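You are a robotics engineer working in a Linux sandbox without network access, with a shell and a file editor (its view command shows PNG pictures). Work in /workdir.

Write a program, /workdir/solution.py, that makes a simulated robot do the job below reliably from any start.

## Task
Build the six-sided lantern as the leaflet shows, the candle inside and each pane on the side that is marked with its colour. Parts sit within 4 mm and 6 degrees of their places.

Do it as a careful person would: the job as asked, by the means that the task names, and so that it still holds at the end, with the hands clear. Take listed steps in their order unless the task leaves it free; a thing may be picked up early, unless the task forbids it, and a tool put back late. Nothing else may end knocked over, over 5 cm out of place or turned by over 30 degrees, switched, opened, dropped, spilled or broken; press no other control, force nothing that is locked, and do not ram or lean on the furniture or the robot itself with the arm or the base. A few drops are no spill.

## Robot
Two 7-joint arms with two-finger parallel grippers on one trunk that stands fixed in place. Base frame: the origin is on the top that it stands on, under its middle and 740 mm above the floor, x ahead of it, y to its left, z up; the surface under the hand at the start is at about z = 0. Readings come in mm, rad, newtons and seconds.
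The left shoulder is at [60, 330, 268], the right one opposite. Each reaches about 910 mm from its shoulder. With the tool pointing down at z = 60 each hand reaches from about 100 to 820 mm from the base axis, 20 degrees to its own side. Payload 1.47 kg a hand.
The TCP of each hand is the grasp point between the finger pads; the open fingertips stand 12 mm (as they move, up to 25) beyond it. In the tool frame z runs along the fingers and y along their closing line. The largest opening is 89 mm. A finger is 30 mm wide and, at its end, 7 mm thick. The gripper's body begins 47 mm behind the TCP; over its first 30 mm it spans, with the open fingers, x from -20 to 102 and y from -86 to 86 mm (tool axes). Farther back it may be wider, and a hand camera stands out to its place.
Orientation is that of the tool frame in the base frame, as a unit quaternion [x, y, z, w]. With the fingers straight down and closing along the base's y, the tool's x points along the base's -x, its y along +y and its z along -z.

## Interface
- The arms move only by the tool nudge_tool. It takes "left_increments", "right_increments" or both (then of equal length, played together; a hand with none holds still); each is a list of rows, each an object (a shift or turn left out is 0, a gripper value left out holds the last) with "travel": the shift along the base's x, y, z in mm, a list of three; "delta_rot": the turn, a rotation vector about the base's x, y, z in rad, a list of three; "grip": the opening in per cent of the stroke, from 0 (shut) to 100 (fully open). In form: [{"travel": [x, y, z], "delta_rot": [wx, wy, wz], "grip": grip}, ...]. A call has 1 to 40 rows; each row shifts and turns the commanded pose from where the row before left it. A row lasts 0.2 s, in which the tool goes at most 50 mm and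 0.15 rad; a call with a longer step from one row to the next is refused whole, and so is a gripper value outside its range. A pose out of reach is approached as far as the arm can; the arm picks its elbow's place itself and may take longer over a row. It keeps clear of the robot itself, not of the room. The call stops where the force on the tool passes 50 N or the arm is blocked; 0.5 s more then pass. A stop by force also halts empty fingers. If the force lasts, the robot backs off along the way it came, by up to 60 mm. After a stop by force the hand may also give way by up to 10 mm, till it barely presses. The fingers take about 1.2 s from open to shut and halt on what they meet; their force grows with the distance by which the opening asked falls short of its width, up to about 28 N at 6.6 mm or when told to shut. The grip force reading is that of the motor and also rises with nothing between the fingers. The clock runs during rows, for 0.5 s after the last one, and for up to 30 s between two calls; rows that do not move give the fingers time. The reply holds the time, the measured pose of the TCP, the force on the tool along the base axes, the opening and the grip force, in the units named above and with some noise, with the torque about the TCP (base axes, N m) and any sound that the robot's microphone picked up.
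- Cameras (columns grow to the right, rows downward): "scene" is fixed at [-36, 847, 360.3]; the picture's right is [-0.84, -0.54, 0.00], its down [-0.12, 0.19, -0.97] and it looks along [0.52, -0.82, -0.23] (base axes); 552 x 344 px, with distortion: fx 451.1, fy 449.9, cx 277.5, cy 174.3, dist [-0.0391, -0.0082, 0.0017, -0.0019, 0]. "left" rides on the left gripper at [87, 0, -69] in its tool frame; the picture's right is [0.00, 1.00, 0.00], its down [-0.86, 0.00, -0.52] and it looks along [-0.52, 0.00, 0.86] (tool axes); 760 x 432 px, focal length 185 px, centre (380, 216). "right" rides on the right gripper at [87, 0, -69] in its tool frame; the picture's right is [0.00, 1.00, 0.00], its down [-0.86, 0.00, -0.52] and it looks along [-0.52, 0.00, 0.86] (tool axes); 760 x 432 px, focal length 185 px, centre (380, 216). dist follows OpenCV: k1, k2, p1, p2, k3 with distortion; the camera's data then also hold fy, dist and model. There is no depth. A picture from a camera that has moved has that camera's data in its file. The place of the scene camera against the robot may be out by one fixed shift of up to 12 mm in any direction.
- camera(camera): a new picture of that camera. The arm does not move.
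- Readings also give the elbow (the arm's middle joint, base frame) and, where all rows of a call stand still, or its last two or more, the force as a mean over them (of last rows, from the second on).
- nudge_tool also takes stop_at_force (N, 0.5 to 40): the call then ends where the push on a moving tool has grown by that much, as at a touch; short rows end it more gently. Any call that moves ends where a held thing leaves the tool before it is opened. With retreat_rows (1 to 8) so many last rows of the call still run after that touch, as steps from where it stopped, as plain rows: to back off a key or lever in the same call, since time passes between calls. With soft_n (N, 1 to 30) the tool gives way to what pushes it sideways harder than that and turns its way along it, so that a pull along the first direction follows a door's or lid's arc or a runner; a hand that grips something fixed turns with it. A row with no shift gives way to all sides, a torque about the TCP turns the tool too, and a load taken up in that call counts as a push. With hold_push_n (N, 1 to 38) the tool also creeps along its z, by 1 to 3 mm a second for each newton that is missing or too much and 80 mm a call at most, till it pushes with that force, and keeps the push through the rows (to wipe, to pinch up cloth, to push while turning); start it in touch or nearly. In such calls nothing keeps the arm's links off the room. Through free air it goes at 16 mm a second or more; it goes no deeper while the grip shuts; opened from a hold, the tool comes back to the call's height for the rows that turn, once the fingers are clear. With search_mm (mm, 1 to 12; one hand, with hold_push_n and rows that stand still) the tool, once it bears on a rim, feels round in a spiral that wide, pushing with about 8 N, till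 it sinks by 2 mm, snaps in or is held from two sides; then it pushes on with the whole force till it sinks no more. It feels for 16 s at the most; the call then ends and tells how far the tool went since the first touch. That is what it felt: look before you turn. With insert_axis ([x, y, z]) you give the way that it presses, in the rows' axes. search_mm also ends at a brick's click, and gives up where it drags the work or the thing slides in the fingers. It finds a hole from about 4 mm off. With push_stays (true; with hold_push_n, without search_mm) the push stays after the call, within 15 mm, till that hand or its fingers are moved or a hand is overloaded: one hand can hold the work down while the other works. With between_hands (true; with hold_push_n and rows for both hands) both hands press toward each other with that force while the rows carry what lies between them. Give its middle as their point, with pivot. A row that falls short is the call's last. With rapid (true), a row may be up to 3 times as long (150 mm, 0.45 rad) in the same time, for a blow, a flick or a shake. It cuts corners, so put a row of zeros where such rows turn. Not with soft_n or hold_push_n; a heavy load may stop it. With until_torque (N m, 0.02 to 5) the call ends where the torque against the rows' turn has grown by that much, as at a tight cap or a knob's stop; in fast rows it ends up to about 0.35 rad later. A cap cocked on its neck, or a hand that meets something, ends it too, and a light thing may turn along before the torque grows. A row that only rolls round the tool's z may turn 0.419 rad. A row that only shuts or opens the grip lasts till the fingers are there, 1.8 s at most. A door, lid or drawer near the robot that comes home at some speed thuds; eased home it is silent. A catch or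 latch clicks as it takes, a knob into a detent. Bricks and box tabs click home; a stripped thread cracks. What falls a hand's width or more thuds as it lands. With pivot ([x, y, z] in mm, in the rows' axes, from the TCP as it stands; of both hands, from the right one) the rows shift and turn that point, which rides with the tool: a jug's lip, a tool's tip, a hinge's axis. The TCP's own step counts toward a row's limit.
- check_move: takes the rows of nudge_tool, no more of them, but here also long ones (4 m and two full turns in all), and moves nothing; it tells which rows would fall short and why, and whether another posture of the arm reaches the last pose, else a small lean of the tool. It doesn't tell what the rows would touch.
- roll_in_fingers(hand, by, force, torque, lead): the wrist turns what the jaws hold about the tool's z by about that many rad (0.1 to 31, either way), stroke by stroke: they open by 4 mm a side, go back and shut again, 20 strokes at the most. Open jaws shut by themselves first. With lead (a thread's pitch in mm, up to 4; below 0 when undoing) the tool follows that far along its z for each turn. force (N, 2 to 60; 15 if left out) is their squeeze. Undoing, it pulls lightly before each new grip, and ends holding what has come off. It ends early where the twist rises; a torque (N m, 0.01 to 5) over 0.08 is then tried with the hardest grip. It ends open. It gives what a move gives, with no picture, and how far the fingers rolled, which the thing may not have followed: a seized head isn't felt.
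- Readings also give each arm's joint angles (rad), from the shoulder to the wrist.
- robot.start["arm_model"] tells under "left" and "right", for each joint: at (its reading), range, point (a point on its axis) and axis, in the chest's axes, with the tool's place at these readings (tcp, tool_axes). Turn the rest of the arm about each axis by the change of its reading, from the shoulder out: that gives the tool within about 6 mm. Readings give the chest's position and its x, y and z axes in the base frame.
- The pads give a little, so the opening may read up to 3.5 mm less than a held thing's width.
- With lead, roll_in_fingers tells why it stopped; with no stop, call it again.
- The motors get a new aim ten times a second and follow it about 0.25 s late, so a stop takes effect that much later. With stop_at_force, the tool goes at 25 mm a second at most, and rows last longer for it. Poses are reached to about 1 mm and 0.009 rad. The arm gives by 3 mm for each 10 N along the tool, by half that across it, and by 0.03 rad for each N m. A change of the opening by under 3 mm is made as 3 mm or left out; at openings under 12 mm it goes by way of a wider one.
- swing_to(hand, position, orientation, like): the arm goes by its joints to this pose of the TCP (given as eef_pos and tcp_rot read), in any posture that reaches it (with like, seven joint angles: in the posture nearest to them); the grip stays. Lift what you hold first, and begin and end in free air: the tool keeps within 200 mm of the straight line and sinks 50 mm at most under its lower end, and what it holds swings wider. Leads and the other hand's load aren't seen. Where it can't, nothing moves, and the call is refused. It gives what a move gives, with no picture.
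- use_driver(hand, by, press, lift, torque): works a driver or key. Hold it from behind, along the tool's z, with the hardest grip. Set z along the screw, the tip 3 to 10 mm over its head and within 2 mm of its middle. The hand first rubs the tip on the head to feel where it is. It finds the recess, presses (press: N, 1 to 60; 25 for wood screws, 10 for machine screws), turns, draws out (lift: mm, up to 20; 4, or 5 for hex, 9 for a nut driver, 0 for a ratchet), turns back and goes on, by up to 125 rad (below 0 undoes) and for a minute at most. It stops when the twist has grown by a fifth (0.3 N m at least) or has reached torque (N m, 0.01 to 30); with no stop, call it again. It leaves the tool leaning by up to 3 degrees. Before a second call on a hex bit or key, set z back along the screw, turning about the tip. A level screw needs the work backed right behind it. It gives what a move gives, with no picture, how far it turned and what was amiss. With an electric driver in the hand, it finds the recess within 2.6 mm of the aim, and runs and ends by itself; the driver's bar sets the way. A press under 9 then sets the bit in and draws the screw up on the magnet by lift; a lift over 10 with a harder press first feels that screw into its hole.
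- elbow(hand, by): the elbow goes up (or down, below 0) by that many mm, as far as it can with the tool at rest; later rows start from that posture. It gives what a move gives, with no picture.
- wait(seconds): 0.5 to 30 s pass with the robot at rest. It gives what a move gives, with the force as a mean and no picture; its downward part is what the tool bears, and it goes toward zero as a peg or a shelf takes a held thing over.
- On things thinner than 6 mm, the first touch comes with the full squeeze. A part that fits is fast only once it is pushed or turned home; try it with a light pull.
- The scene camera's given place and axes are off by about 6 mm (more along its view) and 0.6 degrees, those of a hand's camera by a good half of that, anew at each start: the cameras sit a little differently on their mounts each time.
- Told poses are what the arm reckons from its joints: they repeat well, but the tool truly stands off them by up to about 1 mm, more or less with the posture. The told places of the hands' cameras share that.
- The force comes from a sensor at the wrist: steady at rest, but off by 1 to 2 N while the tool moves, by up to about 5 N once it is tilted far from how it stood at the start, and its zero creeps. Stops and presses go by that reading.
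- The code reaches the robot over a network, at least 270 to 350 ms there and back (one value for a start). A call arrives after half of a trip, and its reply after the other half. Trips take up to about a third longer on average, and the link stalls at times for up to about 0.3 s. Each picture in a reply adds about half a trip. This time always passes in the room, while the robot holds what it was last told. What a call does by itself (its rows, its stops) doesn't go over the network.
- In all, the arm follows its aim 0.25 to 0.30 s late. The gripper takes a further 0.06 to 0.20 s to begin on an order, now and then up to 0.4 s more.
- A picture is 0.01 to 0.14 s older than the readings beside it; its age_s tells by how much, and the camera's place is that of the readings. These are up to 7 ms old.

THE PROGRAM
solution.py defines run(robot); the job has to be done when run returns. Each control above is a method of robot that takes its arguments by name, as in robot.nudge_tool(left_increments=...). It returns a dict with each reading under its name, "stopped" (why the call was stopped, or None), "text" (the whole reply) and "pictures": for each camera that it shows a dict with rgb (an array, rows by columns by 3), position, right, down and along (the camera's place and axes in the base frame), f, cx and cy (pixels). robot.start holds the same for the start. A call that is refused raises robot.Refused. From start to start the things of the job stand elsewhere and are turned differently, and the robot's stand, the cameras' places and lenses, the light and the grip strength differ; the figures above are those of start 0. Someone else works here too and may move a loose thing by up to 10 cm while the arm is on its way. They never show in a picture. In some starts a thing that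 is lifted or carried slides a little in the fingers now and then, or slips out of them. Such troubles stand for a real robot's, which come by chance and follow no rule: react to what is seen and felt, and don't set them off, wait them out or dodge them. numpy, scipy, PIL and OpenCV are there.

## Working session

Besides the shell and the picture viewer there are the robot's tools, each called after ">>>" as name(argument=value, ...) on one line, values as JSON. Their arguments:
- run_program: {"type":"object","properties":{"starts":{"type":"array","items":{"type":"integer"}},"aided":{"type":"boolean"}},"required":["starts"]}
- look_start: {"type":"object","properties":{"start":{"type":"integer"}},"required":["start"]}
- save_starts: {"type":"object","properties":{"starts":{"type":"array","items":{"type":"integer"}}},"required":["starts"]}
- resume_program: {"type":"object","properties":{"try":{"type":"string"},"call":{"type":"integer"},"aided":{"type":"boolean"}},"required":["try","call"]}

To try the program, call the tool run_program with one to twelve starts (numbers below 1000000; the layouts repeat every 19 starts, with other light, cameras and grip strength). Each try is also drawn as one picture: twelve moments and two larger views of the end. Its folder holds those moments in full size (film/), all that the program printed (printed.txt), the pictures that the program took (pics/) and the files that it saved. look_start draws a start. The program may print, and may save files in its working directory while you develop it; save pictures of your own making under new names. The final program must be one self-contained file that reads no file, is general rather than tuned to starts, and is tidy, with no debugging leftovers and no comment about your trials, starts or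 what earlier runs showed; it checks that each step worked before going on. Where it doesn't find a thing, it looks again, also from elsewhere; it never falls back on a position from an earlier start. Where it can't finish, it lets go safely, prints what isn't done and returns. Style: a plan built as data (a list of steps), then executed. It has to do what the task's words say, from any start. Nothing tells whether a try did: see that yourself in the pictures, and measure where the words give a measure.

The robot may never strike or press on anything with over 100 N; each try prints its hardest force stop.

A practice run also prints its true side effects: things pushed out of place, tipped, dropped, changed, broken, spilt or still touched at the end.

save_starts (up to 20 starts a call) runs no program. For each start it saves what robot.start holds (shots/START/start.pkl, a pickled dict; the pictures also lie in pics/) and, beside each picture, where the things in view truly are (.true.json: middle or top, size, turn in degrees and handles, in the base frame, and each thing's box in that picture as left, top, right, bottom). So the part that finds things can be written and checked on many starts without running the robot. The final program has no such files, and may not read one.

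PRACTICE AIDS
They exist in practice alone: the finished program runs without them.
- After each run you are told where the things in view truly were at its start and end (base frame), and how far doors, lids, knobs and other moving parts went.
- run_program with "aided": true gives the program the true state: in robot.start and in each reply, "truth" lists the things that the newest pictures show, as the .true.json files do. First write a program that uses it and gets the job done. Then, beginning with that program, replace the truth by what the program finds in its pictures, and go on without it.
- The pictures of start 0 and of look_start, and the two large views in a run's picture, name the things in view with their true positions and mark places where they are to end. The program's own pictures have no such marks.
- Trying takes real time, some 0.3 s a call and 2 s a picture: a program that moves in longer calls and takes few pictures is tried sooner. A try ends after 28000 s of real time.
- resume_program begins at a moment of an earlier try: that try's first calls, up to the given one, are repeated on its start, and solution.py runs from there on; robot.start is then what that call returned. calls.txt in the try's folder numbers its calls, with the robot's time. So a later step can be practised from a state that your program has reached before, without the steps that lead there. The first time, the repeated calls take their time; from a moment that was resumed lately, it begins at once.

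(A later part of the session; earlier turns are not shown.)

>>> run_program(starts=[1,2,3,5,6,8,9,10], aided=true)

```text
start 1: the program ran to its end; ended at 1313 s after 696 calls; force stops 0; side effects: none; picture: runs/025_start1/film.png
truly, at the start (base frame, mm): lantern plinth middle [226.0, 97.0, 11.0], turned 67.0 degrees; lantern post middle [212.0, 414.0, 70.0], turned -92.0 degrees; lantern post middle [210.0, 359.0, 70.0], turned -92.0 degrees; lantern post middle [208.0, 304.0, 70.0], turned -92.0 degrees; lantern post middle [272.0, 411.0, 70.0], turned -92.0 degrees; lantern post middle [270.0, 356.0, 70.0], turned -92.0 degrees; lantern post middle [268.0, 301.0, 70.0], turned -92.0 degrees; orange pane middle [314.0, -153.0, 62.0], turned -62.0 degrees; green pane middle [363.0, -127.0, 62.0], turned -62.0 degrees; blue pane middle [353.0, -227.0, 62.0], turned -62.0 degrees; orange pane middle [450.0, -176.0, 62.0], turned -62.0 degrees; green pane middle [408.0, -103.0, 62.0], turned -62.0 degrees; blue pane middle [402.0, -202.0, 62.0], turned -62.0 degrees; flameless votive middle [359.0, 79.0, 34.0], turned -90.0 degrees; lantern roof middle [427.0, 453.0, 51.0], turned 74.0 degrees; pane holder middle [381.0, -165.0, 12.0], turned -62.0 degrees
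truly, at the end (base frame, mm): lantern plinth middle [226.0, 97.0, 11.0], turned 67.0 degrees; lantern post middle [190.0, 145.0, 70.0], turned 127.0 degrees; lantern post middle [263.0, 49.0, 70.0], turned -52.0 degrees; lantern post middle [167.0, 89.0, 70.0], turned -174.0 degrees; lantern post middle [250.0, 152.0, 70.0], turned 67.0 degrees; lantern post middle [203.0, 41.0, 70.0], turned -113.0 degrees; lantern post middle [286.0, 105.0, 70.0], turned 8.0 degrees; orange pane middle [233.0, 45.0, 76.0], turned -172.0 degrees; green pane middle [266.0, -63.0, 2.0], turned -114.0 degrees; blue pane middle [267.0, 128.0, 76.0], turned 127.0 degrees; orange pane middle [220.0, 148.0, 76.0], turned 7.0 degrees; green pane middle [274.0, 77.0, 76.0], turned -112.0 degrees; blue pane middle [185.0, 65.0, 76.0], turned 127.0 degrees; flameless votive middle [226.0, 97.0, 42.0], turned -128.0 degrees; lantern roof middle [427.0, 453.0, 51.0], turned 74.0 degrees; pane holder middle [380.0, -166.0, 12.0], turned -62.0 degrees
[101] SOUND ['heard: thud']
[102] post: INJECTED DROP u 0.19
[117] FOUND ('table', '[273. 319.  31.] err [-0.5  1.2  0.1] lean 89.6/90 yaw 68/-113') 
[117] NO WAY ways
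[147] NO WAY ways
[157] post: the fingers did not get hold of it
[164] FOUND ('post holder', '[267. 301.  70.] err [-1.2  0.2 -0. ] lean 0.0/0 yaw -92/-92') 
[164] NO WAY ways
[190] NO WAY ways
[220] NO WAY ways
[270] TWO SIDES post s0.68 [-1.2 -0.8 -0.9 -0.1  0.  -0. ] [420. -58. 255.] err [-0.2 -1.2 -1.4] lean 0.0/0 yaw 50/-101
[350] SOUND ['heard: thud']
[351] green pane: INJECTED DROP u 0.03
[366] FOUND ('table', '[273. -41.   4.] err [-1.4 -1.7  2.2] lean 89.4/90 yaw -130/-130') 
[376] stopped grip<close_on<take<fetch stopped in row 1 (right hand): the held thing left the tool; the comma [290.4, -53.2, 28.6]
[378] green pane: the fingers did not get hold of it
[393] FOUND ('table', '[271. -44.   4.] err [-0.9 -1.3  2.1] lean 88.9/90 yaw 50/-130') 
[403] stopped grip<close_on<take<fetch stopped in row 1 (right hand): the held thing left the tool; the comma [296.3, -61.9, 28.8]
[405] green pane: the fingers did not get hold of it
[420] FOUND ('table', '[268. -49.   5.] err [-1.3 -1.9  2.9] lean 89.2/90 yaw 50/-130') 
[447] stopped follow<glide<rise<take<fetch stopped in row 15 (right hand): the held thing left the tool; the comm [285.2, -63.0, 262.8]
[447] SOUND ['heard: thud']
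[447] green pane: the right arm did not get there (stopped in row 15 (right hand): the held thing left the tool; the commanded pose is now the measured one)
[463] FOUND ('table', '[265. -65.   6.] err [-1.  -1.8  3.8] lean 88.1/90 yaw 67/-114') 
[544] SOUND ['heard: thud']
[545] blue pane: INJECTED DROP u 0.41
[560] FOUND ('table', '[435. -38.   3.] err [-0.4 -1.9  0.8] lean 90.0/90 yaw -98/-98') 
[582] stopped follow<glide<rise<take<fetch stopped in row 1 (right hand): the held thing left the tool; the comma [456.9, -40.7, 50.7]
[582] blue pane: the right arm did not get there (stopped in row 1 (right hand): the held thing left the tool; the commanded pose is now the measured one)
[598] FOUND ('table', '[434. -38.   5.] err [-1.2 -0.5  2.9] lean 87.6/90 yaw 83/-97') 
[627] TWO SIDES pane s0.73 [-0.5  1.6  0.4  0.1  0.4  2.8] [420.  63. 272.] err [-1.1  0.1 -0.4] lean 0.4/180 yaw 3/-179
[693] Stopped: no pane can be got into its place.
[696] Not done: green pane, roof.
time 1312.4 cpu 73

start 2: the program ran to its end; ended at 434 s after 232 calls; force stops 0; side effects: none; picture: runs/025_start2/film.png
truly, at the start (base frame, mm): lantern plinth middle [276.0, 156.0, 11.0], turned 23.0 degrees; lantern post middle [235.0, 421.0, 70.0], turned -90.0 degrees; lantern post middle [234.0, 366.0, 70.0], turned -90.0 degrees; lantern post middle [234.0, 311.0, 70.0], turned -90.0 degrees; lantern post middle [295.0, 421.0, 70.0], turned -90.0 degrees; lantern post middle [294.0, 366.0, 70.0], turned -90.0 degrees; lantern post middle [294.0, 311.0, 70.0], turned -90.0 degrees; orange pane middle [238.0, -1.0, 62.0], turned -100.0 degrees; green pane middle [293.0, -10.0, 62.0], turned -100.0 degrees; blue pane middle [224.0, -84.0, 62.0], turned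 -100.0 degrees; orange pane middle [333.0, -102.0, 62.0], turned -100.0 degrees; green pane middle [343.0, -19.0, 62.0], turned -100.0 degrees; blue pane middle [279.0, -93.0, 62.0], turned -100.0 degrees; flameless votive middle [419.0, 41.0, 34.0], turned 80.0 degrees; lantern roof middle [476.0, 462.0, 51.0], turned 178.0 degrees; leaflet middle [629.0, 100.0, 133.0], turned -90.0 degrees
truly, at the end (base frame, mm): lantern plinth middle [276.0, 156.0, 11.0], turned 23.0 degrees; lantern post middle [228.0, 193.0, 70.0], turned 143.0 degrees; lantern post middle [268.0, 97.0, 70.0], turned -96.0 degrees; lantern post middle [221.0, 133.0, 70.0], turned -157.0 degrees; lantern post middle [179.0, 298.0, 9.0], turned -14.0 degrees; lantern post middle [324.0, 120.0, 70.0], turned -37.0 degrees; lantern post middle [284.0, 216.0, 70.0], turned 82.0 degrees; orange pane middle [238.0, -1.0, 62.0], turned -100.0 degrees; green pane middle [293.0, -10.0, 62.0], turned -100.0 degrees; blue pane middle [224.0, -84.0, 62.0], turned -100.0 degrees; orange pane middle [333.0, -102.0, 62.0], turned -100.0 degrees; green pane middle [343.0, -19.0, 62.0], turned -100.0 degrees; blue pane middle [279.0, -93.0, 62.0], turned -100.0 degrees; flameless votive middle [275.0, 156.0, 42.0], turned 148.0 degrees; lantern roof middle [476.0, 462.0, 51.0], turned 178.0 degrees; post holder middle [264.0, 366.0, 11.0], turned -91.0 degrees
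[212] stopped follow<glide<rise<take<fetch stopped in row 8 (left hand): the held thing left the tool; the comman [293.6, 421.4, 241.0]
[212] post: the left arm did not get there (stopped in row 8 (left hand): the held thing left the tool; the commanded pose is now the measured one)
[228] FOUND ('table', '[177. 299.  10.] err [-1.9  0.9  0.6] lean 89.3/90 yaw 165/-14') 
[228] NO WAY ways
[228] NO WAY shoves
[228] Stopped: no post can be got into its place.
[230] Not done: post, blue pane, green pane, orange pane, blue pane, green pane, orange pane, roof.
time 433.9 cpu 25

start 3: the program ran to its end; ended at 159 s after 91 calls; force stops 0; side effects: none; picture: runs/025_start3/film.png
truly, at the start (base frame, mm): lantern plinth middle [429.0, -2.0, 11.0], turned 180.0 degrees; lantern post middle [156.0, 172.0, 70.0], turned -62.0 degrees; lantern post middle [182.0, 123.0, 70.0], turned -62.0 degrees; lantern post middle [207.0, 74.0, 70.0], turned -62.0 degrees; lantern post middle [209.0, 200.0, 70.0], turned -62.0 degrees; lantern post middle [235.0, 151.0, 70.0], turned -62.0 degrees; lantern post middle [260.0, 102.0, 70.0], turned -62.0 degrees; orange pane middle [359.0, -189.0, 62.0], turned -123.0 degrees; green pane middle [406.0, -219.0, 62.0], turned -123.0 degrees; blue pane middle [314.0, -260.0, 62.0], turned -123.0 degrees; orange pane middle [406.0, -319.0, 62.0], turned -123.0 degrees; green pane middle [449.0, -247.0, 62.0], turned -123.0 degrees; blue pane middle [360.0, -290.0, 62.0], turned -123.0 degrees; flameless votive middle [260.0, -4.0, 34.0], turned -114.0 degrees; lantern roof middle [457.0, 353.0, 51.0], turned -152.0 degrees; pane holder middle [381.0, -253.0, 12.0], turned -123.0 degrees
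truly, at the end (base frame, mm): lantern plinth middle [429.0, -2.0, 11.0], turned 180.0 degrees; lantern post middle [156.0, 172.0, 70.0], turned -62.0 degrees; lantern post middle [182.0, 123.0, 70.0], turned -62.0 degrees; lantern post middle [207.0, 74.0, 70.0], turned -62.0 degrees; lantern post middle [209.0, 200.0, 70.0], turned -62.0 degrees; lantern post middle [235.0, 151.0, 70.0], turned -62.0 degrees; lantern post middle [260.0, 102.0, 70.0], turned -62.0 degrees; orange pane middle [359.0, -189.0, 62.0], turned -123.0 degrees; green pane middle [406.0, -219.0, 62.0], turned -123.0 degrees; blue pane middle [314.0, -260.0, 62.0], turned -123.0 degrees; orange pane middle [406.0, -319.0, 62.0], turned -123.0 degrees; green pane middle [449.0, -247.0, 62.0], turned -123.0 degrees; blue pane middle [360.0, -290.0, 62.0], turned -123.0 degrees; flameless votive middle [124.0, 87.0, 19.0], turned -130.0 degrees; lantern roof middle [457.0, 353.0, 51.0], turned -152.0 degrees; pane holder middle [381.0, -253.0, 12.0], turned -123.0 degrees
[36] LOST candle 0.07 75 watch<take<fetch<advance
[44] LOST candle 0.40 78 watch<take<fetch<advance
[64] SOUND ['heard: thud']
[65] candle: INJECTED DROP u 0.10
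[81] FOUND ('table', '[125.  87.  19.] err [ 0.7  0.3 -0.1] lean 87.1/90 yaw -129/-130') 
[81] NO WAY ways
[81] NO WAY shoves
[81] Stopped: no candle can be got into its place.
[83] Not done: candle, post, post, post, post, post, post, blue pane, green pane, orange pane, blue pane, green pane, orange pane, roof.
time 158.5 cpu 18

start 5: the program ran to its end; ended at 1551 s after 790 calls; force stops 0; side effects: none; picture: runs/025_start5/film.png
truly, at the start (base frame, mm): lantern plinth middle [319.0, 146.0, 11.0], turned 169.0 degrees; lantern post middle [209.0, 437.0, 70.0], turned -73.0 degrees; lantern post middle [225.0, 385.0, 70.0], turned -73.0 degrees; lantern post middle [241.0, 332.0, 70.0], turned -73.0 degrees; lantern post middle [266.0, 455.0, 70.0], turned -73.0 degrees; lantern post middle [283.0, 402.0, 70.0], turned -73.0 degrees; lantern post middle [299.0, 350.0, 70.0], turned -73.0 degrees; orange pane middle [353.0, -1.0, 62.0], turned -109.0 degrees; green pane middle [404.0, -19.0, 62.0], turned -109.0 degrees; blue pane middle [325.0, -80.0, 62.0], turned -109.0 degrees; orange pane middle [429.0, -116.0, 62.0], turned -109.0 degrees; green pane middle [453.0, -36.0, 62.0], turned -109.0 degrees; blue pane middle [377.0, -98.0, 62.0], turned -109.0 degrees; flameless votive middle [138.0, 134.0, 34.0], turned -145.0 degrees; lantern roof middle [451.0, 418.0, 51.0], turned 23.0 degrees; leaflet middle [609.0, 45.0, 133.0], turned -93.0 degrees
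truly, at the end (base frame, mm): lantern plinth middle [319.0, 146.0, 11.0], turned 169.0 degrees; lantern post middle [260.0, 157.0, 70.0], turned 169.0 degrees; lantern post middle [379.0, 135.0, 70.0], turned -11.0 degrees; lantern post middle [280.0, 101.0, 70.0], turned -131.0 degrees; lantern post middle [359.0, 192.0, 70.0], turned 49.0 degrees; lantern post middle [339.0, 89.0, 70.0], turned -71.0 degrees; lantern post middle [300.0, 203.0, 70.0], turned 109.0 degrees; green pane middle [310.0, 95.0, 76.0], turned -10.0 degrees; blue pane middle [359.0, 112.0, 76.0], turned -131.0 degrees; green pane middle [329.0, 197.0, 76.0], turned -10.0 degrees; blue pane middle [280.0, 179.0, 76.0], turned -131.0 degrees; lantern roof middle [320.0, 145.0, 173.0], turned -11.0 degrees; post holder middle [254.0, 393.0, 11.0], turned -73.0 degrees; leaflet middle [609.0, 45.0, 133.0], turned -93.0 degrees; pane holder middle [387.0, -58.0, 12.0], turned -110.0 degrees
[78] SOUND ['heard: thud']
[79] post: INJECTED DROP u 0.26
[86] FOUND ('post holder', '[227. 384.  70.] err [1.5 0.3 0. ] lean 0.0/0 yaw -73/-73') 
[186] stopped follow<travel<offer<put<put<fetch stopped in row 7 (left hand): the held thing left the tool; the comman [306.7, 321.4, 279.9]
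[186] SOUND ['heard: thud']
[186] post: the left arm did not get there (stopped in row 7 (left hand): the held thing left the tool; the commanded pose is now the measured one)
[201] FOUND ('table', '[336. 241.  12.] err [ 2.  -0.   2.7] lean 89.8/90 yaw 70/-110') 
[211] post: the fingers did not get hold of it
[226] FOUND ('table', '[336. 240.  13.] err [ 2.4 -0.6  3.6] lean 89.9/90 yaw 70/-110') 
[248] TWO SIDES post s0.75 [ 0.3 -0.3 -0.9  1.4  1.5  0. ] [421. -59. 295.] err [1.5 1.2 0.5] lean 2.2/2 yaw -43/-89
[373] SOUND ['heard: thud']
[374] blue pane: INJECTED DROP u 0.46
[390] FOUND ('table', '[ 334. -140.   23.] err [ 1.8 -1.2  1.6] lean 72.4/107 yaw 7/-173') 
[413] TWO SIDES pane s0.77 [ 0.1  0.1 -5.1 -0.5  0.3  2. ] [421.  62. 275.] err [ 0.6 -0.1  0.2] lean 0.9/179 yaw 2/-180
[465] TWO SIDES pane s0.96 [ 1.  -0.5 -5.1  0.2 -0.1 -1. ] [419.  56. 269.] err [0.2 0.1 1. ] lean 0.2/1 yaw 179/0
[534] SOUND ['heard: thud']
[535] blue pane: INJECTED DROP u 1.10
[551] FOUND ('table', '[234. 262.   5.] err [ 1.3 -0.7  3.3] lean 86.9/90 yaw 54/54') 
[573] REPOSTURE left travel<pass_over<fetch<advance
[582] TWO SIDES pane s0.87 [-0.7 -0.7 -2.5 -4.   0.2 -0.4] [419. -64. 269.] err [ 1.4  1.2 -1.4] lean 4.1/5 yaw 180/-179
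[649] JAM pane 7.8
[650] JAM pane 7.8
[660] TWO SIDES pane s0.96 [ 2.1 -0.5 -5.6  0.1 -0.7 -0.9] [418.  55. 268.] err [0.5 0.2 0.3] lean 0.9/0 yaw 179/0
[726] SOUND ['heard: thud']
[727] roof: INJECTED DROP u -0.12
[734] FOUND ('roof', '[447. 414.  51.] err [1.4 0.4 0. ] lean 0.0/0 yaw 24/24') 
[750] stopped follow<glide<rise<take<fetch stopped in row 3 (left hand): the held thing left the tool; the comman [445.7, 414.4, 150.3]
[750] roof: the left arm did not get there (stopped in row 3 (left hand): the held thing left the tool; the commanded pose is now the measured one)
[758] FOUND ('roof', '[447. 415.  51.] err [ 1.6 -0.1 -0. ] lean 0.0/0 yaw 22/22') 
[790] The lantern is built.
time 1550.5 cpu 66

start 6: the program ran to its end; ended at 1198 s after 610 calls; force stops 0; side effects: none; picture: runs/025_start6/film.png
truly, at the start (base frame, mm): lantern plinth middle [409.0, -72.0, 11.0], turned 174.0 degrees; lantern post middle [284.0, 264.0, 70.0], turned -82.0 degrees; lantern post middle [293.0, 210.0, 70.0], turned -82.0 degrees; lantern post middle [301.0, 155.0, 70.0], turned -82.0 degrees; lantern post middle [344.0, 273.0, 70.0], turned -82.0 degrees; lantern post middle [352.0, 219.0, 70.0], turned -82.0 degrees; lantern post middle [360.0, 164.0, 70.0], turned -82.0 degrees; orange pane middle [265.0, -212.0, 62.0], turned -113.0 degrees; green pane middle [316.0, -233.0, 62.0], turned -113.0 degrees; blue pane middle [232.0, -289.0, 62.0], turned -113.0 degrees; orange pane middle [333.0, -332.0, 62.0], turned -113.0 degrees; green pane middle [363.0, -254.0, 62.0], turned -113.0 degrees; blue pane middle [283.0, -311.0, 62.0], turned -113.0 degrees; flameless votive middle [118.0, 237.0, 34.0], turned 164.0 degrees; lantern roof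 middle [567.0, 306.0, 51.0], turned -74.0 degrees; pane holder middle [297.0, -271.0, 12.0], turned -113.0 degrees
truly, at the end (base frame, mm): lantern plinth middle [409.0, -72.0, 11.0], turned 174.0 degrees; lantern post middle [433.0, -127.0, 70.0], turned -66.0 degrees; lantern post middle [373.0, -120.0, 70.0], turned -127.0 degrees; lantern post middle [384.0, -17.0, 70.0], turned 114.0 degrees; lantern post middle [349.0, -65.0, 70.0], turned 174.0 degrees; lantern post middle [444.0, -23.0, 70.0], turned 52.0 degrees; lantern post middle [468.0, -78.0, 70.0], turned -6.0 degrees; orange pane middle [409.0, 59.0, 2.0], turned -157.0 degrees; green pane middle [404.0, -123.0, 76.0], turned 174.0 degrees; blue pane middle [451.0, -102.0, 76.0], turned -126.0 degrees; orange pane middle [361.0, -93.0, 76.0], turned -66.0 degrees; green pane middle [414.0, -19.0, 76.0], turned 174.0 degrees; blue pane middle [367.0, -41.0, 76.0], turned -126.0 degrees; flameless votive middle [409.0, -72.0, 42.0], turned 173.0 degrees; lantern roof middle [567.0, 306.0, 51.0], turned -74.0 degrees; pane holder middle [297.0, -271.0, 12.0], turned -113.0 degrees
[72] SOUND ['heard: thud']
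[73] post: INJECTED DROP u 0.50
[88] FOUND ('table', '[375.  65.  10.] err [ 1.4 -1.5  1. ] lean 89.0/90 yaw 21/20') 
[110] TWO SIDES post s0.78 [ 1.1  0.3 -0.3 -0.6 -0.7  0. ] [422. -57. 256.] err [ 1.7  1.1 -1.4] lean 0.9/1 yaw -42/-97
[161] NOT SITTING post
[368] SOUND ['heard: thud']
[369] orange pane: INJECTED DROP u 0.18
[384] FOUND ('table', '[ 319. -220.   28.] err [ 2.  -0.5  1.6] lean 89.5/90 yaw 60/-120') 
[389] NO WAY ways
[445] orange pane: the fingers did not get hold of it
[460] FOUND ('table', '[ 319. -219.   27.] err [2.  0.  1.4] lean 89.1/90 yaw -120/-120') 
[482] TWO SIDES pane s0.73 [  0.2   0.2 107.8 179.2   0.3  -0. ] [419.  60. 249.] err [ 0.  -0.6 -2. ] lean 0.9/180 yaw 180/179
[498] SOUND ['heard: thud, thud']
[499] orange pane: INJECTED DROP u 0.74
[515] FOUND ('table', '[416.  59.   7.] err [ 2.  -0.1  4.9] lean 86.4/90 yaw -162/-162') 
[526] stopped grip<close_on<take<fetch stopped in row 1 (left hand): the held thing left the tool; the comman [402.9, 87.8, 27.0]
[528] orange pane: the fingers did not get hold of it
[543] FOUND ('table', '[409.  58.   2.] err [ 0.3 -0.8 -0.3] lean 90.0/90 yaw -157/-157') 
[607] Stopped: no pane can be got into its place.
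[610] Not done: orange pane, roof.
time 1198.1 cpu 62

start 8: the program ran to its end; ended at 287 s after 134 calls; force stops 0; side effects: hex post2 is still touched; picture: runs/025_start8/film.png
truly, at the start (base frame, mm): lantern plinth middle [350.0, 128.0, 11.0], turned 157.0 degrees; lantern post middle [218.0, 467.0, 70.0], turned -105.0 degrees; lantern post middle [204.0, 414.0, 70.0], turned -105.0 degrees; lantern post middle [190.0, 361.0, 70.0], turned -105.0 degrees; lantern post middle [276.0, 452.0, 70.0], turned -105.0 degrees; lantern post middle [262.0, 399.0, 70.0], turned -105.0 degrees; lantern post middle [248.0, 345.0, 70.0], turned -105.0 degrees; orange pane middle [255.0, -46.0, 62.0], turned -92.0 degrees; green pane middle [310.0, -48.0, 62.0], turned -92.0 degrees; blue pane middle [252.0, -130.0, 62.0], turned -92.0 degrees; orange pane middle [362.0, -134.0, 62.0], turned -92.0 degrees; green pane middle [361.0, -49.0, 62.0], turned -92.0 degrees; blue pane middle [307.0, -132.0, 62.0], turned -92.0 degrees; flameless votive middle [178.0, 163.0, 34.0], turned -93.0 degrees; lantern roof middle [428.0, 441.0, 51.0], turned -54.0 degrees; leaflet middle [579.0, 100.0, 133.0], turned -90.0 degrees
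truly, at the end (base frame, mm): lantern plinth middle [350.0, 128.0, 11.0], turned 157.0 degrees; lantern post middle [218.0, 467.0, 70.0], turned -105.0 degrees; lantern post middle [204.0, 414.0, 70.0], turned -105.0 degrees; lantern post middle [404.0, -35.0, 285.0], turned -47.0 degrees; lantern post middle [276.0, 452.0, 70.0], turned -105.0 degrees; lantern post middle [263.0, 399.0, 70.0], turned -105.0 degrees; lantern post middle [249.0, 345.0, 70.0], turned -103.0 degrees; orange pane middle [255.0, -46.0, 62.0], turned -92.0 degrees; green pane middle [310.0, -48.0, 62.0], turned -92.0 degrees; blue pane middle [252.0, -130.0, 62.0], turned -92.0 degrees; orange pane middle [362.0, -134.0, 62.0], turned -92.0 degrees; green pane middle [361.0, -49.0, 62.0], turned -92.0 degrees; blue pane middle [307.0, -132.0, 62.0], turned -92.0 degrees; flameless votive middle [350.0, 128.0, 42.0], turned -57.0 degrees; lantern roof middle [428.0, 441.0, 51.0], turned -54.0 degrees; pane holder middle [306.0, -90.0, 12.0], turned -92.0 degrees
[71] SOUND ['heard: thud']
[72] post: INJECTED DROP u 0.38
[87] FOUND ('table', '[89. -7.  8.] err [-2.6  0.4 -1.5] lean 89.5/90 yaw -124/-124') 
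[92] post: it is not where it was seen
[108] FOUND ('table', '[94. -7. 11.] err [ 1.6 -0.2  1.8] lean 87.0/90 yaw 49/-124') 
[129] TWO SIDES post s0.51 None
[129] post: it is not seen in the fingers
[130] stopped follow<glide<withdraw<free_hands<fetch stopped in row 6 (right hand): the arm was blocked (forearm on somethi [410.5, -49.8, 253.1]
[130] LEANT follow<glide<withdraw<free_hands<fetch
[130] Stopped: the right arm did not get there (stopped in row 6 (right hand): the arm was blocked (forearm on something outside); the commanded pose is now the measured one).
[131] stopped follow<glide<withdraw<free_hands<stand_clear stopped in row 2 (right hand): the arm was blocked (forearm on somethi [404.4, -50.3, 253.6]
[131] LEANT follow<glide<withdraw<free_hands<stand_clear
[131] the right arm did not get there (stopped in row 2 (right hand): the arm was blocked (forearm on something outside); the commanded pose is now the measured one)
[132] LEANT swing<stand_clear<_run_code
[133] LEANT follow<glide<rise<swing<stand_clear
[133] the right arm cannot swing there (it found no way there; nothing moved)
[133] Not done: post, post, post, post, post, post, blue pane, green pane, orange pane, blue pane, green pane, orange pane, roof.
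time 286.2 cpu 27

start 9: the program ran to its end; ended at 687 s after 347 calls; force stops 0; side effects: hex post0 was dropped, not set down; hex post2 was dropped, not set down; picture: runs/025_start9/film.png
truly, at the start (base frame, mm): lantern plinth middle [408.0, 76.0, 11.0], turned -164.0 degrees; lantern post middle [197.0, 290.0, 70.0], turned -88.0 degrees; lantern post middle [199.0, 235.0, 70.0], turned -88.0 degrees; lantern post middle [201.0, 180.0, 70.0], turned -88.0 degrees; lantern post middle [256.0, 292.0, 70.0], turned -88.0 degrees; lantern post middle [259.0, 238.0, 70.0], turned -88.0 degrees; lantern post middle [261.0, 183.0, 70.0], turned -88.0 degrees; orange pane middle [312.0, -177.0, 62.0], turned -78.0 degrees; green pane middle [366.0, -165.0, 62.0], turned -78.0 degrees; blue pane middle [330.0, -259.0, 62.0], turned -78.0 degrees; orange pane middle [438.0, -236.0, 62.0], turned -78.0 degrees; green pane middle [416.0, -154.0, 62.0], turned -78.0 degrees; blue pane middle [384.0, -247.0, 62.0], turned -78.0 degrees; flameless votive middle [307.0, -58.0, 34.0], turned 55.0 degrees; lantern roof middle [457.0, 312.0, 51.0], turned -81.0 degrees; leaflet middle [654.0, 9.0, 133.0], turned -91.0 degrees
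truly, at the end (base frame, mm): lantern plinth middle [410.0, 75.0, 11.0], turned -165.0 degrees; lantern post middle [425.0, 133.0, 70.0], turned 75.0 degrees; lantern post middle [395.0, 17.0, 70.0], turned -105.0 degrees; lantern post middle [375.0, 64.0, 31.0], turned 53.0 degrees; lantern post middle [352.0, 59.0, 70.0], turned -165.0 degrees; lantern post middle [367.0, 117.0, 70.0], turned 135.0 degrees; lantern post middle [452.0, 33.0, 70.0], turned -44.0 degrees; orange pane middle [312.0, -177.0, 62.0], turned -78.0 degrees; green pane middle [366.0, -165.0, 62.0], turned -78.0 degrees; blue pane middle [330.0, -259.0, 62.0], turned -78.0 degrees; orange pane middle [438.0, -236.0, 62.0], turned -78.0 degrees; green pane middle [416.0, -154.0, 62.0], turned -78.0 degrees; blue pane middle [384.0, -247.0, 62.0], turned -78.0 degrees; flameless votive middle [410.0, 76.0, 42.0], turned 67.0 degrees; lantern roof middle [457.0, 312.0, 51.0], turned -81.0 degrees; pane holder middle [373.0, -207.0, 12.0], turned -78.0 degrees
[75] SOUND ['heard: thud']
[76] post: INJECTED DROP u 0.79
[91] FOUND ('table', '[367.  96.  30.] err [-0.1 -0.7 -1.3] lean 89.9/90 yaw -157/-156') 
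[104] stopped follow<glide<rise<take<fetch stopped in row 12 (left hand): the held thing left the tool; the comma [340.3, 135.0, 223.2]
[104] SOUND ['heard: thud']
[104] post: the left arm did not get there (stopped in row 12 (left hand): the held thing left the tool; the commanded pose is now the measured one)
[120] FOUND ('table', '[329. 129.  10.] err [ 0.2 -0.7  1.1] lean 89.7/90 yaw -19/-18') 
[120] NO WAY ways
[123] SHOVE left [373. 206.  26.] [310.  98.  26.]
[143] FOUND ('table', '[276.  28.   9.] err [-1.5 -0.7 -0.4] lean 89.3/90 yaw -10/-10') 
[166] TWO SIDES post s0.76 [-3.   2.2 -0.   1.5  1.9  0. ] [420.  57. 275.] err [-0.1 -0.5 -0.7] lean 2.6/3 yaw -51/78
[269] post: INJECTED DROP u 0.95
[284] FOUND ('table', '[376.  63.  32.] err [ 0.6 -1.1  0.7] lean 88.8/90 yaw 54/53') 
[284] NO WAY ways
[284] NO WAY shoves
[315] NO WAY ways
[315] NO WAY shoves
[344] NO WAY ways
[344] NO WAY shoves
[344] Stopped: no post can be got into its place.
[347] Not done: post, blue pane, green pane, orange pane, blue pane, green pane, orange pane, roof.
time 686.8 cpu 54

start 10: the program ran to its end; ended at 774 s after 372 calls; force stops 0; side effects: none; picture: runs/025_start10/film.png
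truly, at the start (base frame, mm): lantern plinth middle [368.0, 31.0, 11.0], turned -42.0 degrees; lantern post middle [194.0, 331.0, 70.0], turned -104.0 degrees; lantern post middle [180.0, 277.0, 70.0], turned -104.0 degrees; lantern post middle [167.0, 224.0, 70.0], turned -104.0 degrees; lantern post middle [252.0, 316.0, 70.0], turned -104.0 degrees; lantern post middle [238.0, 263.0, 70.0], turned -104.0 degrees; lantern post middle [225.0, 209.0, 70.0], turned -104.0 degrees; orange pane middle [242.0, -158.0, 62.0], turned -84.0 degrees; green pane middle [297.0, -153.0, 62.0], turned -84.0 degrees; blue pane middle [250.0, -242.0, 62.0], turned -84.0 degrees; orange pane middle [360.0, -231.0, 62.0], turned -84.0 degrees; green pane middle [348.0, -148.0, 62.0], turned -84.0 degrees; blue pane middle [305.0, -236.0, 62.0], turned -84.0 degrees; flameless votive middle [214.0, -41.0, 34.0], turned 155.0 degrees; lantern roof middle [415.0, 375.0, 51.0], turned -116.0 degrees; leaflet middle [625.0, -124.0, 133.0], turned -90.0 degrees
truly, at the end (base frame, mm): lantern plinth middle [368.0, 31.0, 11.0], turned -42.0 degrees; lantern post middle [311.0, 13.0, 70.0], turned -162.0 degrees; lantern post middle [280.0, 217.0, 9.0], turned 10.0 degrees; lantern post middle [323.0, 71.0, 70.0], turned 138.0 degrees; lantern post middle [380.0, 90.0, 70.0], turned 78.0 degrees; lantern post middle [355.0, -28.0, 70.0], turned -102.0 degrees; lantern post middle [412.0, -9.0, 70.0], turned -42.0 degrees; orange pane middle [242.0, -158.0, 62.0], turned -84.0 degrees; green pane middle [297.0, -153.0, 62.0], turned -84.0 degrees; blue pane middle [250.0, -242.0, 62.0], turned -84.0 degrees; orange pane middle [360.0, -231.0, 62.0], turned -84.0 degrees; green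 pane middle [348.0, -148.0, 62.0], turned -84.0 degrees; blue pane middle [305.0, -236.0, 62.0], turned -84.0 degrees; flameless votive middle [368.0, 31.0, 42.0], turned 128.0 degrees; lantern roof middle [415.0, 375.0, 51.0], turned -116.0 degrees; pane holder middle [299.0, -195.0, 12.0], turned -84.0 degrees
[75] SOUND ['heard: thud']
[76] post: INJECTED DROP u 0.07
[91] FOUND ('table', '[261. 208.  24.] err [ 0.9  1.4 -2.1] lean 75.3/107 yaw 23/-176') 
[91] NO WAY ways
[91] NO WAY shoves
[120] NO WAY ways
[120] NO WAY shoves
[145] NO WAY ways
[145] NO WAY shoves
[174] NO WAY ways
[177] SHOVE left [254. 167.  50.] [316. 275.  50.]
[198] FOUND ('table', '[280. 216.  11.] err [ 0.3 -0.7  1.9] lean 89.8/90 yaw 10/10') 
[198] NO WAY ways
[201] SHOVE left [255. 170.  26.] [319. 234.  26.]
[222] FOUND ('table', '[280. 216.  11.] err [ 0.2 -0.7  1.9] lean 90.0/90 yaw 10/10') 
[222] NO WAY ways
[225] SHOVE left [255. 170.  26.] [318. 234.  26.]
[246] FOUND ('table', '[280. 216.  11.] err [ 0.4 -1.3  2.2] lean 88.4/90 yaw 8/10') 
[246] NO WAY ways
[249] SHOVE left [255. 170.  26.] [319. 233.  26.]
[270] FOUND ('table', '[280. 215.  11.] err [ 0.3 -1.7  2.3] lean 88.8/90 yaw 9/10') 
[270] NO WAY ways
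[273] SHOVE left [255. 169.  26.] [319. 233.  26.]
[294] FOUND ('table', '[280. 216.  11.] err [ 0.3 -0.7  2. ] lean 89.9/90 yaw 10/10') 
[294] NO WAY ways
[297] SHOVE left [255. 170.  26.] [319. 234.  26.]
[318] FOUND ('table', '[280. 215.  11.] err [ 0.3 -1.5  2.2] lean 88.5/90 yaw 9/10') 
[369] Stopped: no post can be got into its place.
[372] Not done: post, blue pane, green pane, orange pane, blue pane, green pane, orange pane, roof.
time 773.7 cpu 65
```

```bash
cd /workdir && wc -l src/*.py && cat mk.sh && cat src/a_head.py src/b_shapes.py
```

```text
   80 src/a_head.py
  199 src/b_shapes.py
  145 src/c_vision.py
  240 src/d_search.py
  325 src/e_hands.py
  398 src/f_world.py
  403 src/g_job.py
 1790 total
#!/bin/bash
cd /workdir; cat src/[a-y]_*.py > solution.py; for f in "$@"; do cat $f >> solution.py; done; python3 -c "import ast;ast.parse(open('solution.py').read())"; wc -l solution.py
"""Builds the six-sided lantern: candle, six posts, six panes, roof.

Every part is found with the hand cameras by fitting its known shape to the pictures. Lengths are in mm, angles
in degrees, and a place is a 4 x 4 matrix in the base frame.
"""
from collections import namedtuple
from contextlib import suppress
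from dataclasses import dataclass
from functools import cached_property, partial
from itertools import islice, permutations, product

import cv2
import numpy as np
from scipy.ndimage import gaussian_filter, gaussian_filter1d
from scipy.spatial import ConvexHull, cKDTree
from scipy.spatial.transform import Rotation


# ---------------------------------------------------------------- places

def place(x=0.0, y=0.0, z=0.0, yaw=0.0):
    return twist([x, y, z, 0, 0, yaw])


def twist(step):
    """The place given by a shift and a rotation vector."""
    return frame(Rotation.from_rotvec(np.array(step[3:], float), degrees=True).as_matrix(), step[:3])


def frame(axes, origin):
    out = np.eye(4)
    out[:3, :3], out[:3, 3] = axes, origin
    return out


def untwist(at):
    return np.r_[at[:3, 3], Rotation.from_matrix(at[:3, :3]).as_rotvec(degrees=True)]


def inverse(at):
    return frame(at[:3, :3].T, -at[:3, :3].T @ at[:3, 3])


def apply(at, points):
    return np.asarray(points, float) @ at[:3, :3].T + at[:3, 3]


def yaw_of(at):
    return np.degrees(np.arctan2(at[1, 0], at[0, 0]))


def lean_of(at):
    return np.degrees(np.arccos(min(1.0, abs(at[2, 2]))))


def wrap(angle, period=360):
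    return (angle + period / 2) % period - period / 2


def gap(a, b):
    """Level distance between two places."""
    return np.linalg.norm(a[:2, 3] - b[:2, 3])


def unit(vector):
    return vector / (np.linalg.norm(vector) + 1e-9)


def ring(radius, z, corners=24):
    turn = np.arange(corners) * 2 * np.pi / corners
    return np.column_stack([radius * np.cos(turn), radius * np.sin(turn), np.full(corners, float(z))])


def oblong(x0, x1, half_y, z):
    return np.array([[x0, -half_y, z], [x1, -half_y, z], [x1, half_y, z], [x0, half_y, z]], float)


def block(x, y, z):
    return np.array([[a, b, c] for a in x for b in y for c in z], float)


# ---------------------------------------------------------------- the kit

class Shape:
    """A rigid thing in its own frame: sharp edges, round rods, clear slabs, convex solids and patches of colour."""

    def __init__(self):
        self.edges = np.zeros((0, 2, 3))
        self.rods, self.slabs, self.solids, self.patches = [], [], [], []

    def line(self, a, b, spacing=4.0):
        a, b = np.array(a, float), np.array(b, float)
        length = np.linalg.norm(b - a)
        count = max(1, round(length / spacing))
        points = a + (b - a) * ((np.arange(count) + 1) / (count + 1))[:, None]
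        self.edges = np.vstack([self.edges, np.stack([points, np.tile((b - a) / length, (count, 1))], 1)])
        return self

    def loop(self, corners, spacing=4.0):
        for a, b in zip(corners, np.roll(corners, -1, 0)):
            self.line(a, b, spacing)
        return self

    def rod(self, radius, low, high):
        self.rods.append((np.eye(4), radius, low, high))
        return self

    def slab(self, middle, half):
        self.slabs.append((middle, np.array(half)))
        return self.solid(apply(middle, block(*[(-h, h) for h in half])))

    def solid(self, *corners):
        corners = np.vstack(corners)
        self.solids.append((corners, np.unique(ConvexHull(corners).equations.round(5), axis=0)))
        return self

    def patch(self, colour, points, weight=1.0):
        self.patches.append((colour, np.array(points, float), weight))
        return self

    def add(self, other, at):
        moved = np.stack([apply(at, other.edges[:, 0]), other.edges[:, 1] @ at[:3, :3].T], 1)
        self.edges = np.vstack([self.edges, moved])
        self.rods += [(at @ rod[0], *rod[1:]) for rod in other.rods]
        self.slabs += [(at @ middle, half) for middle, half in other.slabs]
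        self.solids += [(apply(at, corners), faces @ inverse(at)) for corners, faces in other.solids]
        self.patches += [(colour, apply(at, points), weight) for colour, points, weight in other.patches]
        return self

    @property
    def corners(self):
        return np.vstack([np.zeros((0, 3))] + [corners for corners, _ in self.solids])

    def clearance(self, points):
        """About how far each point is from the solids; below 0 inside them."""
        return np.min([(points @ faces[:, :3].T + faces[:, 3]).max(-1) for _, faces in self.solids], 0)

    @cached_property
    def filling(self):
        """Points all through the solids."""
        low, high = self.corners.min(0), self.corners.max(0)
        points = block(*(np.linspace(a, b, 3 + int((b - a) / 8)) for a, b in zip(low, high)))
        return points[self.clearance(points) < 0.5]

    def outline(self, eye):
        """Points and directions of all the edges, with the outlines of rods and slabs as seen from the eye."""
        found = [self.edges]
        for at, radius, low, high in self.rods:
            x, y, _ = apply(inverse(at), eye)
            if np.hypot(x, y) > 1.5 * radius:
                for side in (-1, 1):
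                    turn = np.arctan2(y, x) + side * np.arccos(radius / np.hypot(x, y))
                    spot = radius * np.cos(turn), radius * np.sin(turn)
                    found.append(Shape().line(*apply(at, [(*spot, low), (*spot, high)])).edges)
        for at, half in self.slabs:
            for corner, axis in product(block(*[(-h, h) for h in half]), range(3)):
                facing = np.delete(np.sign(corner) * apply(inverse(at), eye) > half, axis)
                if corner[axis] < 0 and facing.sum() == 1:
                    found.append(Shape().line(*apply(at, [corner, corner + 2 * half * np.eye(3)[axis]])).edges)
        found = np.vstack(found)
        return found[:, 0], found[:, 1]


DECK = 22.0                 # top of the plinth and of the post holder
POST_CIRCLE = 60.2
POST_LENGTH, TENON = 124.0, 14.0
PANE_WIDTH, PANE_HEIGHT = 51.0, 108.0
SLOT_FLOOR = 8.0            # where posts and panes stand in their holders
CANDLE_HEIGHT, RECESS_FLOOR = 48.5, 8.0
ROOF_SKIRT = 10.0
POST_TOP = DECK + POST_LENGTH - TENON

MARK = block([61.8], [-12, -4, 4, 12], [DECK])
PANE_FACE = block([-18, -6, 6, 18], [0], [55, 70, 85, 100])
POST_MIDDLE = ring(1.5, POST_LENGTH, 9)
NOTCHES = [apply(place(yaw=yaw), block([5, 5.8, 6.5], [-1, 0, 1], [POST_LENGTH])) for yaw in (120, -120, 60, -60)]
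SOCKETS = [place(yaw=60 * k) @ place(POST_CIRCLE, 0, DECK - TENON) for k in range(6)]
SIDES = [place(yaw=60 * k + 30) @ place(POST_CIRCLE * np.cos(np.pi / 6), 0, DECK, 90) for k in range(6)]
POST_SLOTS = [place(x, y, SLOT_FLOOR) for y in (30, -30) for x in (55, 0, -55)]
PANE_SLOTS = [place(x, y, SLOT_FLOOR) for x in (-42, 42) for y in (-55, 0, 55)]


def plinth_shape():
    shape = Shape().loop(ring(80.35, DECK, 6)).loop(ring(19.75, DECK, 36))
    shape.solid(ring(80.35, DECK, 6), ring(82, 0, 6))
    for k in range(6):
        corner, side = place(yaw=60 * k), place(yaw=60 * k + 30)
        shape.loop(apply(corner, oblong(53.4, 67.0, 5.3, DECK)), 3)
        shape.loop(apply(side, oblong(56.7, 66.85, 17.15, DECK)), 3)
        shape.patch("mark", apply(side, MARK))
        shape.patch("warm", apply(corner, [(30, 0, DECK), (45, 0, DECK), (40, 23, DECK), (72, 0, DECK)]))
        shape.patch("table", apply(side, block([82], [-30, -10, 10, 30], [0])))
    return shape


def plain_post_shape():
    shape = Shape().rod(8.9, TENON, POST_LENGTH - 2)
    shape.solid(ring(9, TENON, 12), ring(9, POST_LENGTH - 2, 12), ring(7, POST_LENGTH, 12))
    return shape.patch("brass", block([0], [0], [45, 70, 95, 120]), 0.5)


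def round_post_shape():
    """A post of which it is not known how it is turned about its axis."""
    shape = plain_post_shape().rod(4.5, 0, TENON).solid(ring(4.5, 0, 12), ring(4.5, TENON, 12))
    return shape.loop(ring(4.5, 0, 12)).loop(ring(8.9, TENON, 16)).loop(ring(9, POST_LENGTH - 1.8, 16))


def post_shape():
    """A post from close by, with its tenon and its two grooves."""
    shape = plain_post_shape().loop(oblong(-5.3, 5.3, 4.0, 0), 1.5).solid(block([-5.3, 5.3], [-4, 4], [0, TENON]))
    for radius, z in ((8.9, TENON), (9, POST_LENGTH - 2), (7, POST_LENGTH)):
        rim = ring(radius, z)
        for k in sorted(set(range(24)) - {7, 8, 15, 16}):
            shape.line(rim[k], rim[(k + 1) % 24])
    for groove in (place(yaw=120), place(yaw=-120)):
        shape.line(*apply(groove, block([4.15], [-2.25, 2.25], [POST_LENGTH])), 1.5)
        for y in (-2.25, 2.25):
            shape.line(*apply(groove, block([8.7], [y], [TENON, POST_LENGTH - 2])))
            shape.line(*apply(groove, block([4.15, 6.6], [y], [POST_LENGTH])), 1.2)
    return shape


def loose_pane_shape():
    """A pane with play in its slot: it hides what is behind it, but its edges tell nothing."""
    half = PANE_WIDTH / 2
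    shape = Shape().solid(block([-half, half], [-2, 2], [0, 16]), block([-half, half], [-5, 5], [PANE_HEIGHT]))
    return shape.patch("glass", block([-18, 18], [0], [55, 95]))


def holder_shape(half_x, half_y, top, slots, slot_x, slot_y):
    shape = Shape().loop(oblong(-half_x, half_x, half_y, top), 3).loop(oblong(-half_x, half_x, half_y, 0), 5)
    for slot in slots:
        shape.loop(apply(slot, oblong(-slot_x, slot_x, slot_y, top - SLOT_FLOOR)), 3)
    shape.solid(block([-half_x, half_x], [-half_y, half_y], [0, top]))
    for colour, grow, z in (("wood", -7, top), ("table", 9, 0)):
        rim = Shape().loop(oblong(-half_x - grow, half_x + grow, half_y + grow, z), 20)
        shape.patch(colour, rim.edges[:, 0])
    return shape


def candle_shape():
    shape = Shape().rod(19, 2, CANDLE_HEIGHT).loop(ring(19, CANDLE_HEIGHT, 36)).loop(ring(18.7, 0.5, 36))
    shape.solid(ring(18.7, 0), ring(19, CANDLE_HEIGHT)).solid(ring(4, CANDLE_HEIGHT, 6), ring(4, 68, 6))
    return shape.patch("cream", ring(13, CANDLE_HEIGHT, 12)).patch("table", ring(30, CANDLE_HEIGHT, 12))


def roof_shape():
    shape = Shape().loop(ring(76, 14, 6), 3).rod(8, 70, 88)
    shape.solid(ring(76, 0, 6), ring(76, 14, 6), ring(42, 32, 6))
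    shape.solid(ring(34, 32, 12), ring(34, 45, 12), ring(24, 60, 12), ring(8, 68, 12))
    shape.solid(ring(8, 68, 12), ring(10, 92, 12), ring(3, 102, 12))
    for k in range(6):
        shape.patch("brass", apply(place(yaw=60 * k), [(66, 0, 18), (50, 29, 18), (45, 0, 30), (15, 0, 64)]))
        shape.patch("table", apply(place(yaw=60 * k + 30), block([76], [-28, 0, 28], [0])))
    return shape


POST, CANDLE, ROOF = post_shape(), candle_shape(), roof_shape()
PANE = Shape().slab(place(z=PANE_HEIGHT / 2), [PANE_WIDTH / 2, 2, PANE_HEIGHT / 2])
POST_HOLDER = holder_shape(80, 50, DECK, POST_SLOTS, 6.8, 5.3)
PANE_HOLDER = holder_shape(80, 75, 24, PANE_SLOTS, 27, 3.2)


def finger_length(opening):
    """How far the fingertips stand beyond the TCP."""
    return 25 - 13 * (opening / 89) ** 2


def gripper_shape(opening):
    """The hand in its tool frame."""
    shape = Shape().solid(block([-38, 38], [-52, 52], [-150, -47]))
    inner, tip = opening / 2 + 1.5, finger_length(opening)
    for side in (-1, 1):
        shape.solid(block([-16, 16], [side * inner, side * (inner + 8)], [tip]),
                    block([-17, 17], [side * inner, side * (inner + 17)], [tip - 42]))
        shape.solid(block([-18, 18], [side * (inner + 3), side * (inner + 20)], [tip - 40]),
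                    block([-18, 18], [side * 10, side * (inner / 2 + 62)], [-60]))
    return shape
```

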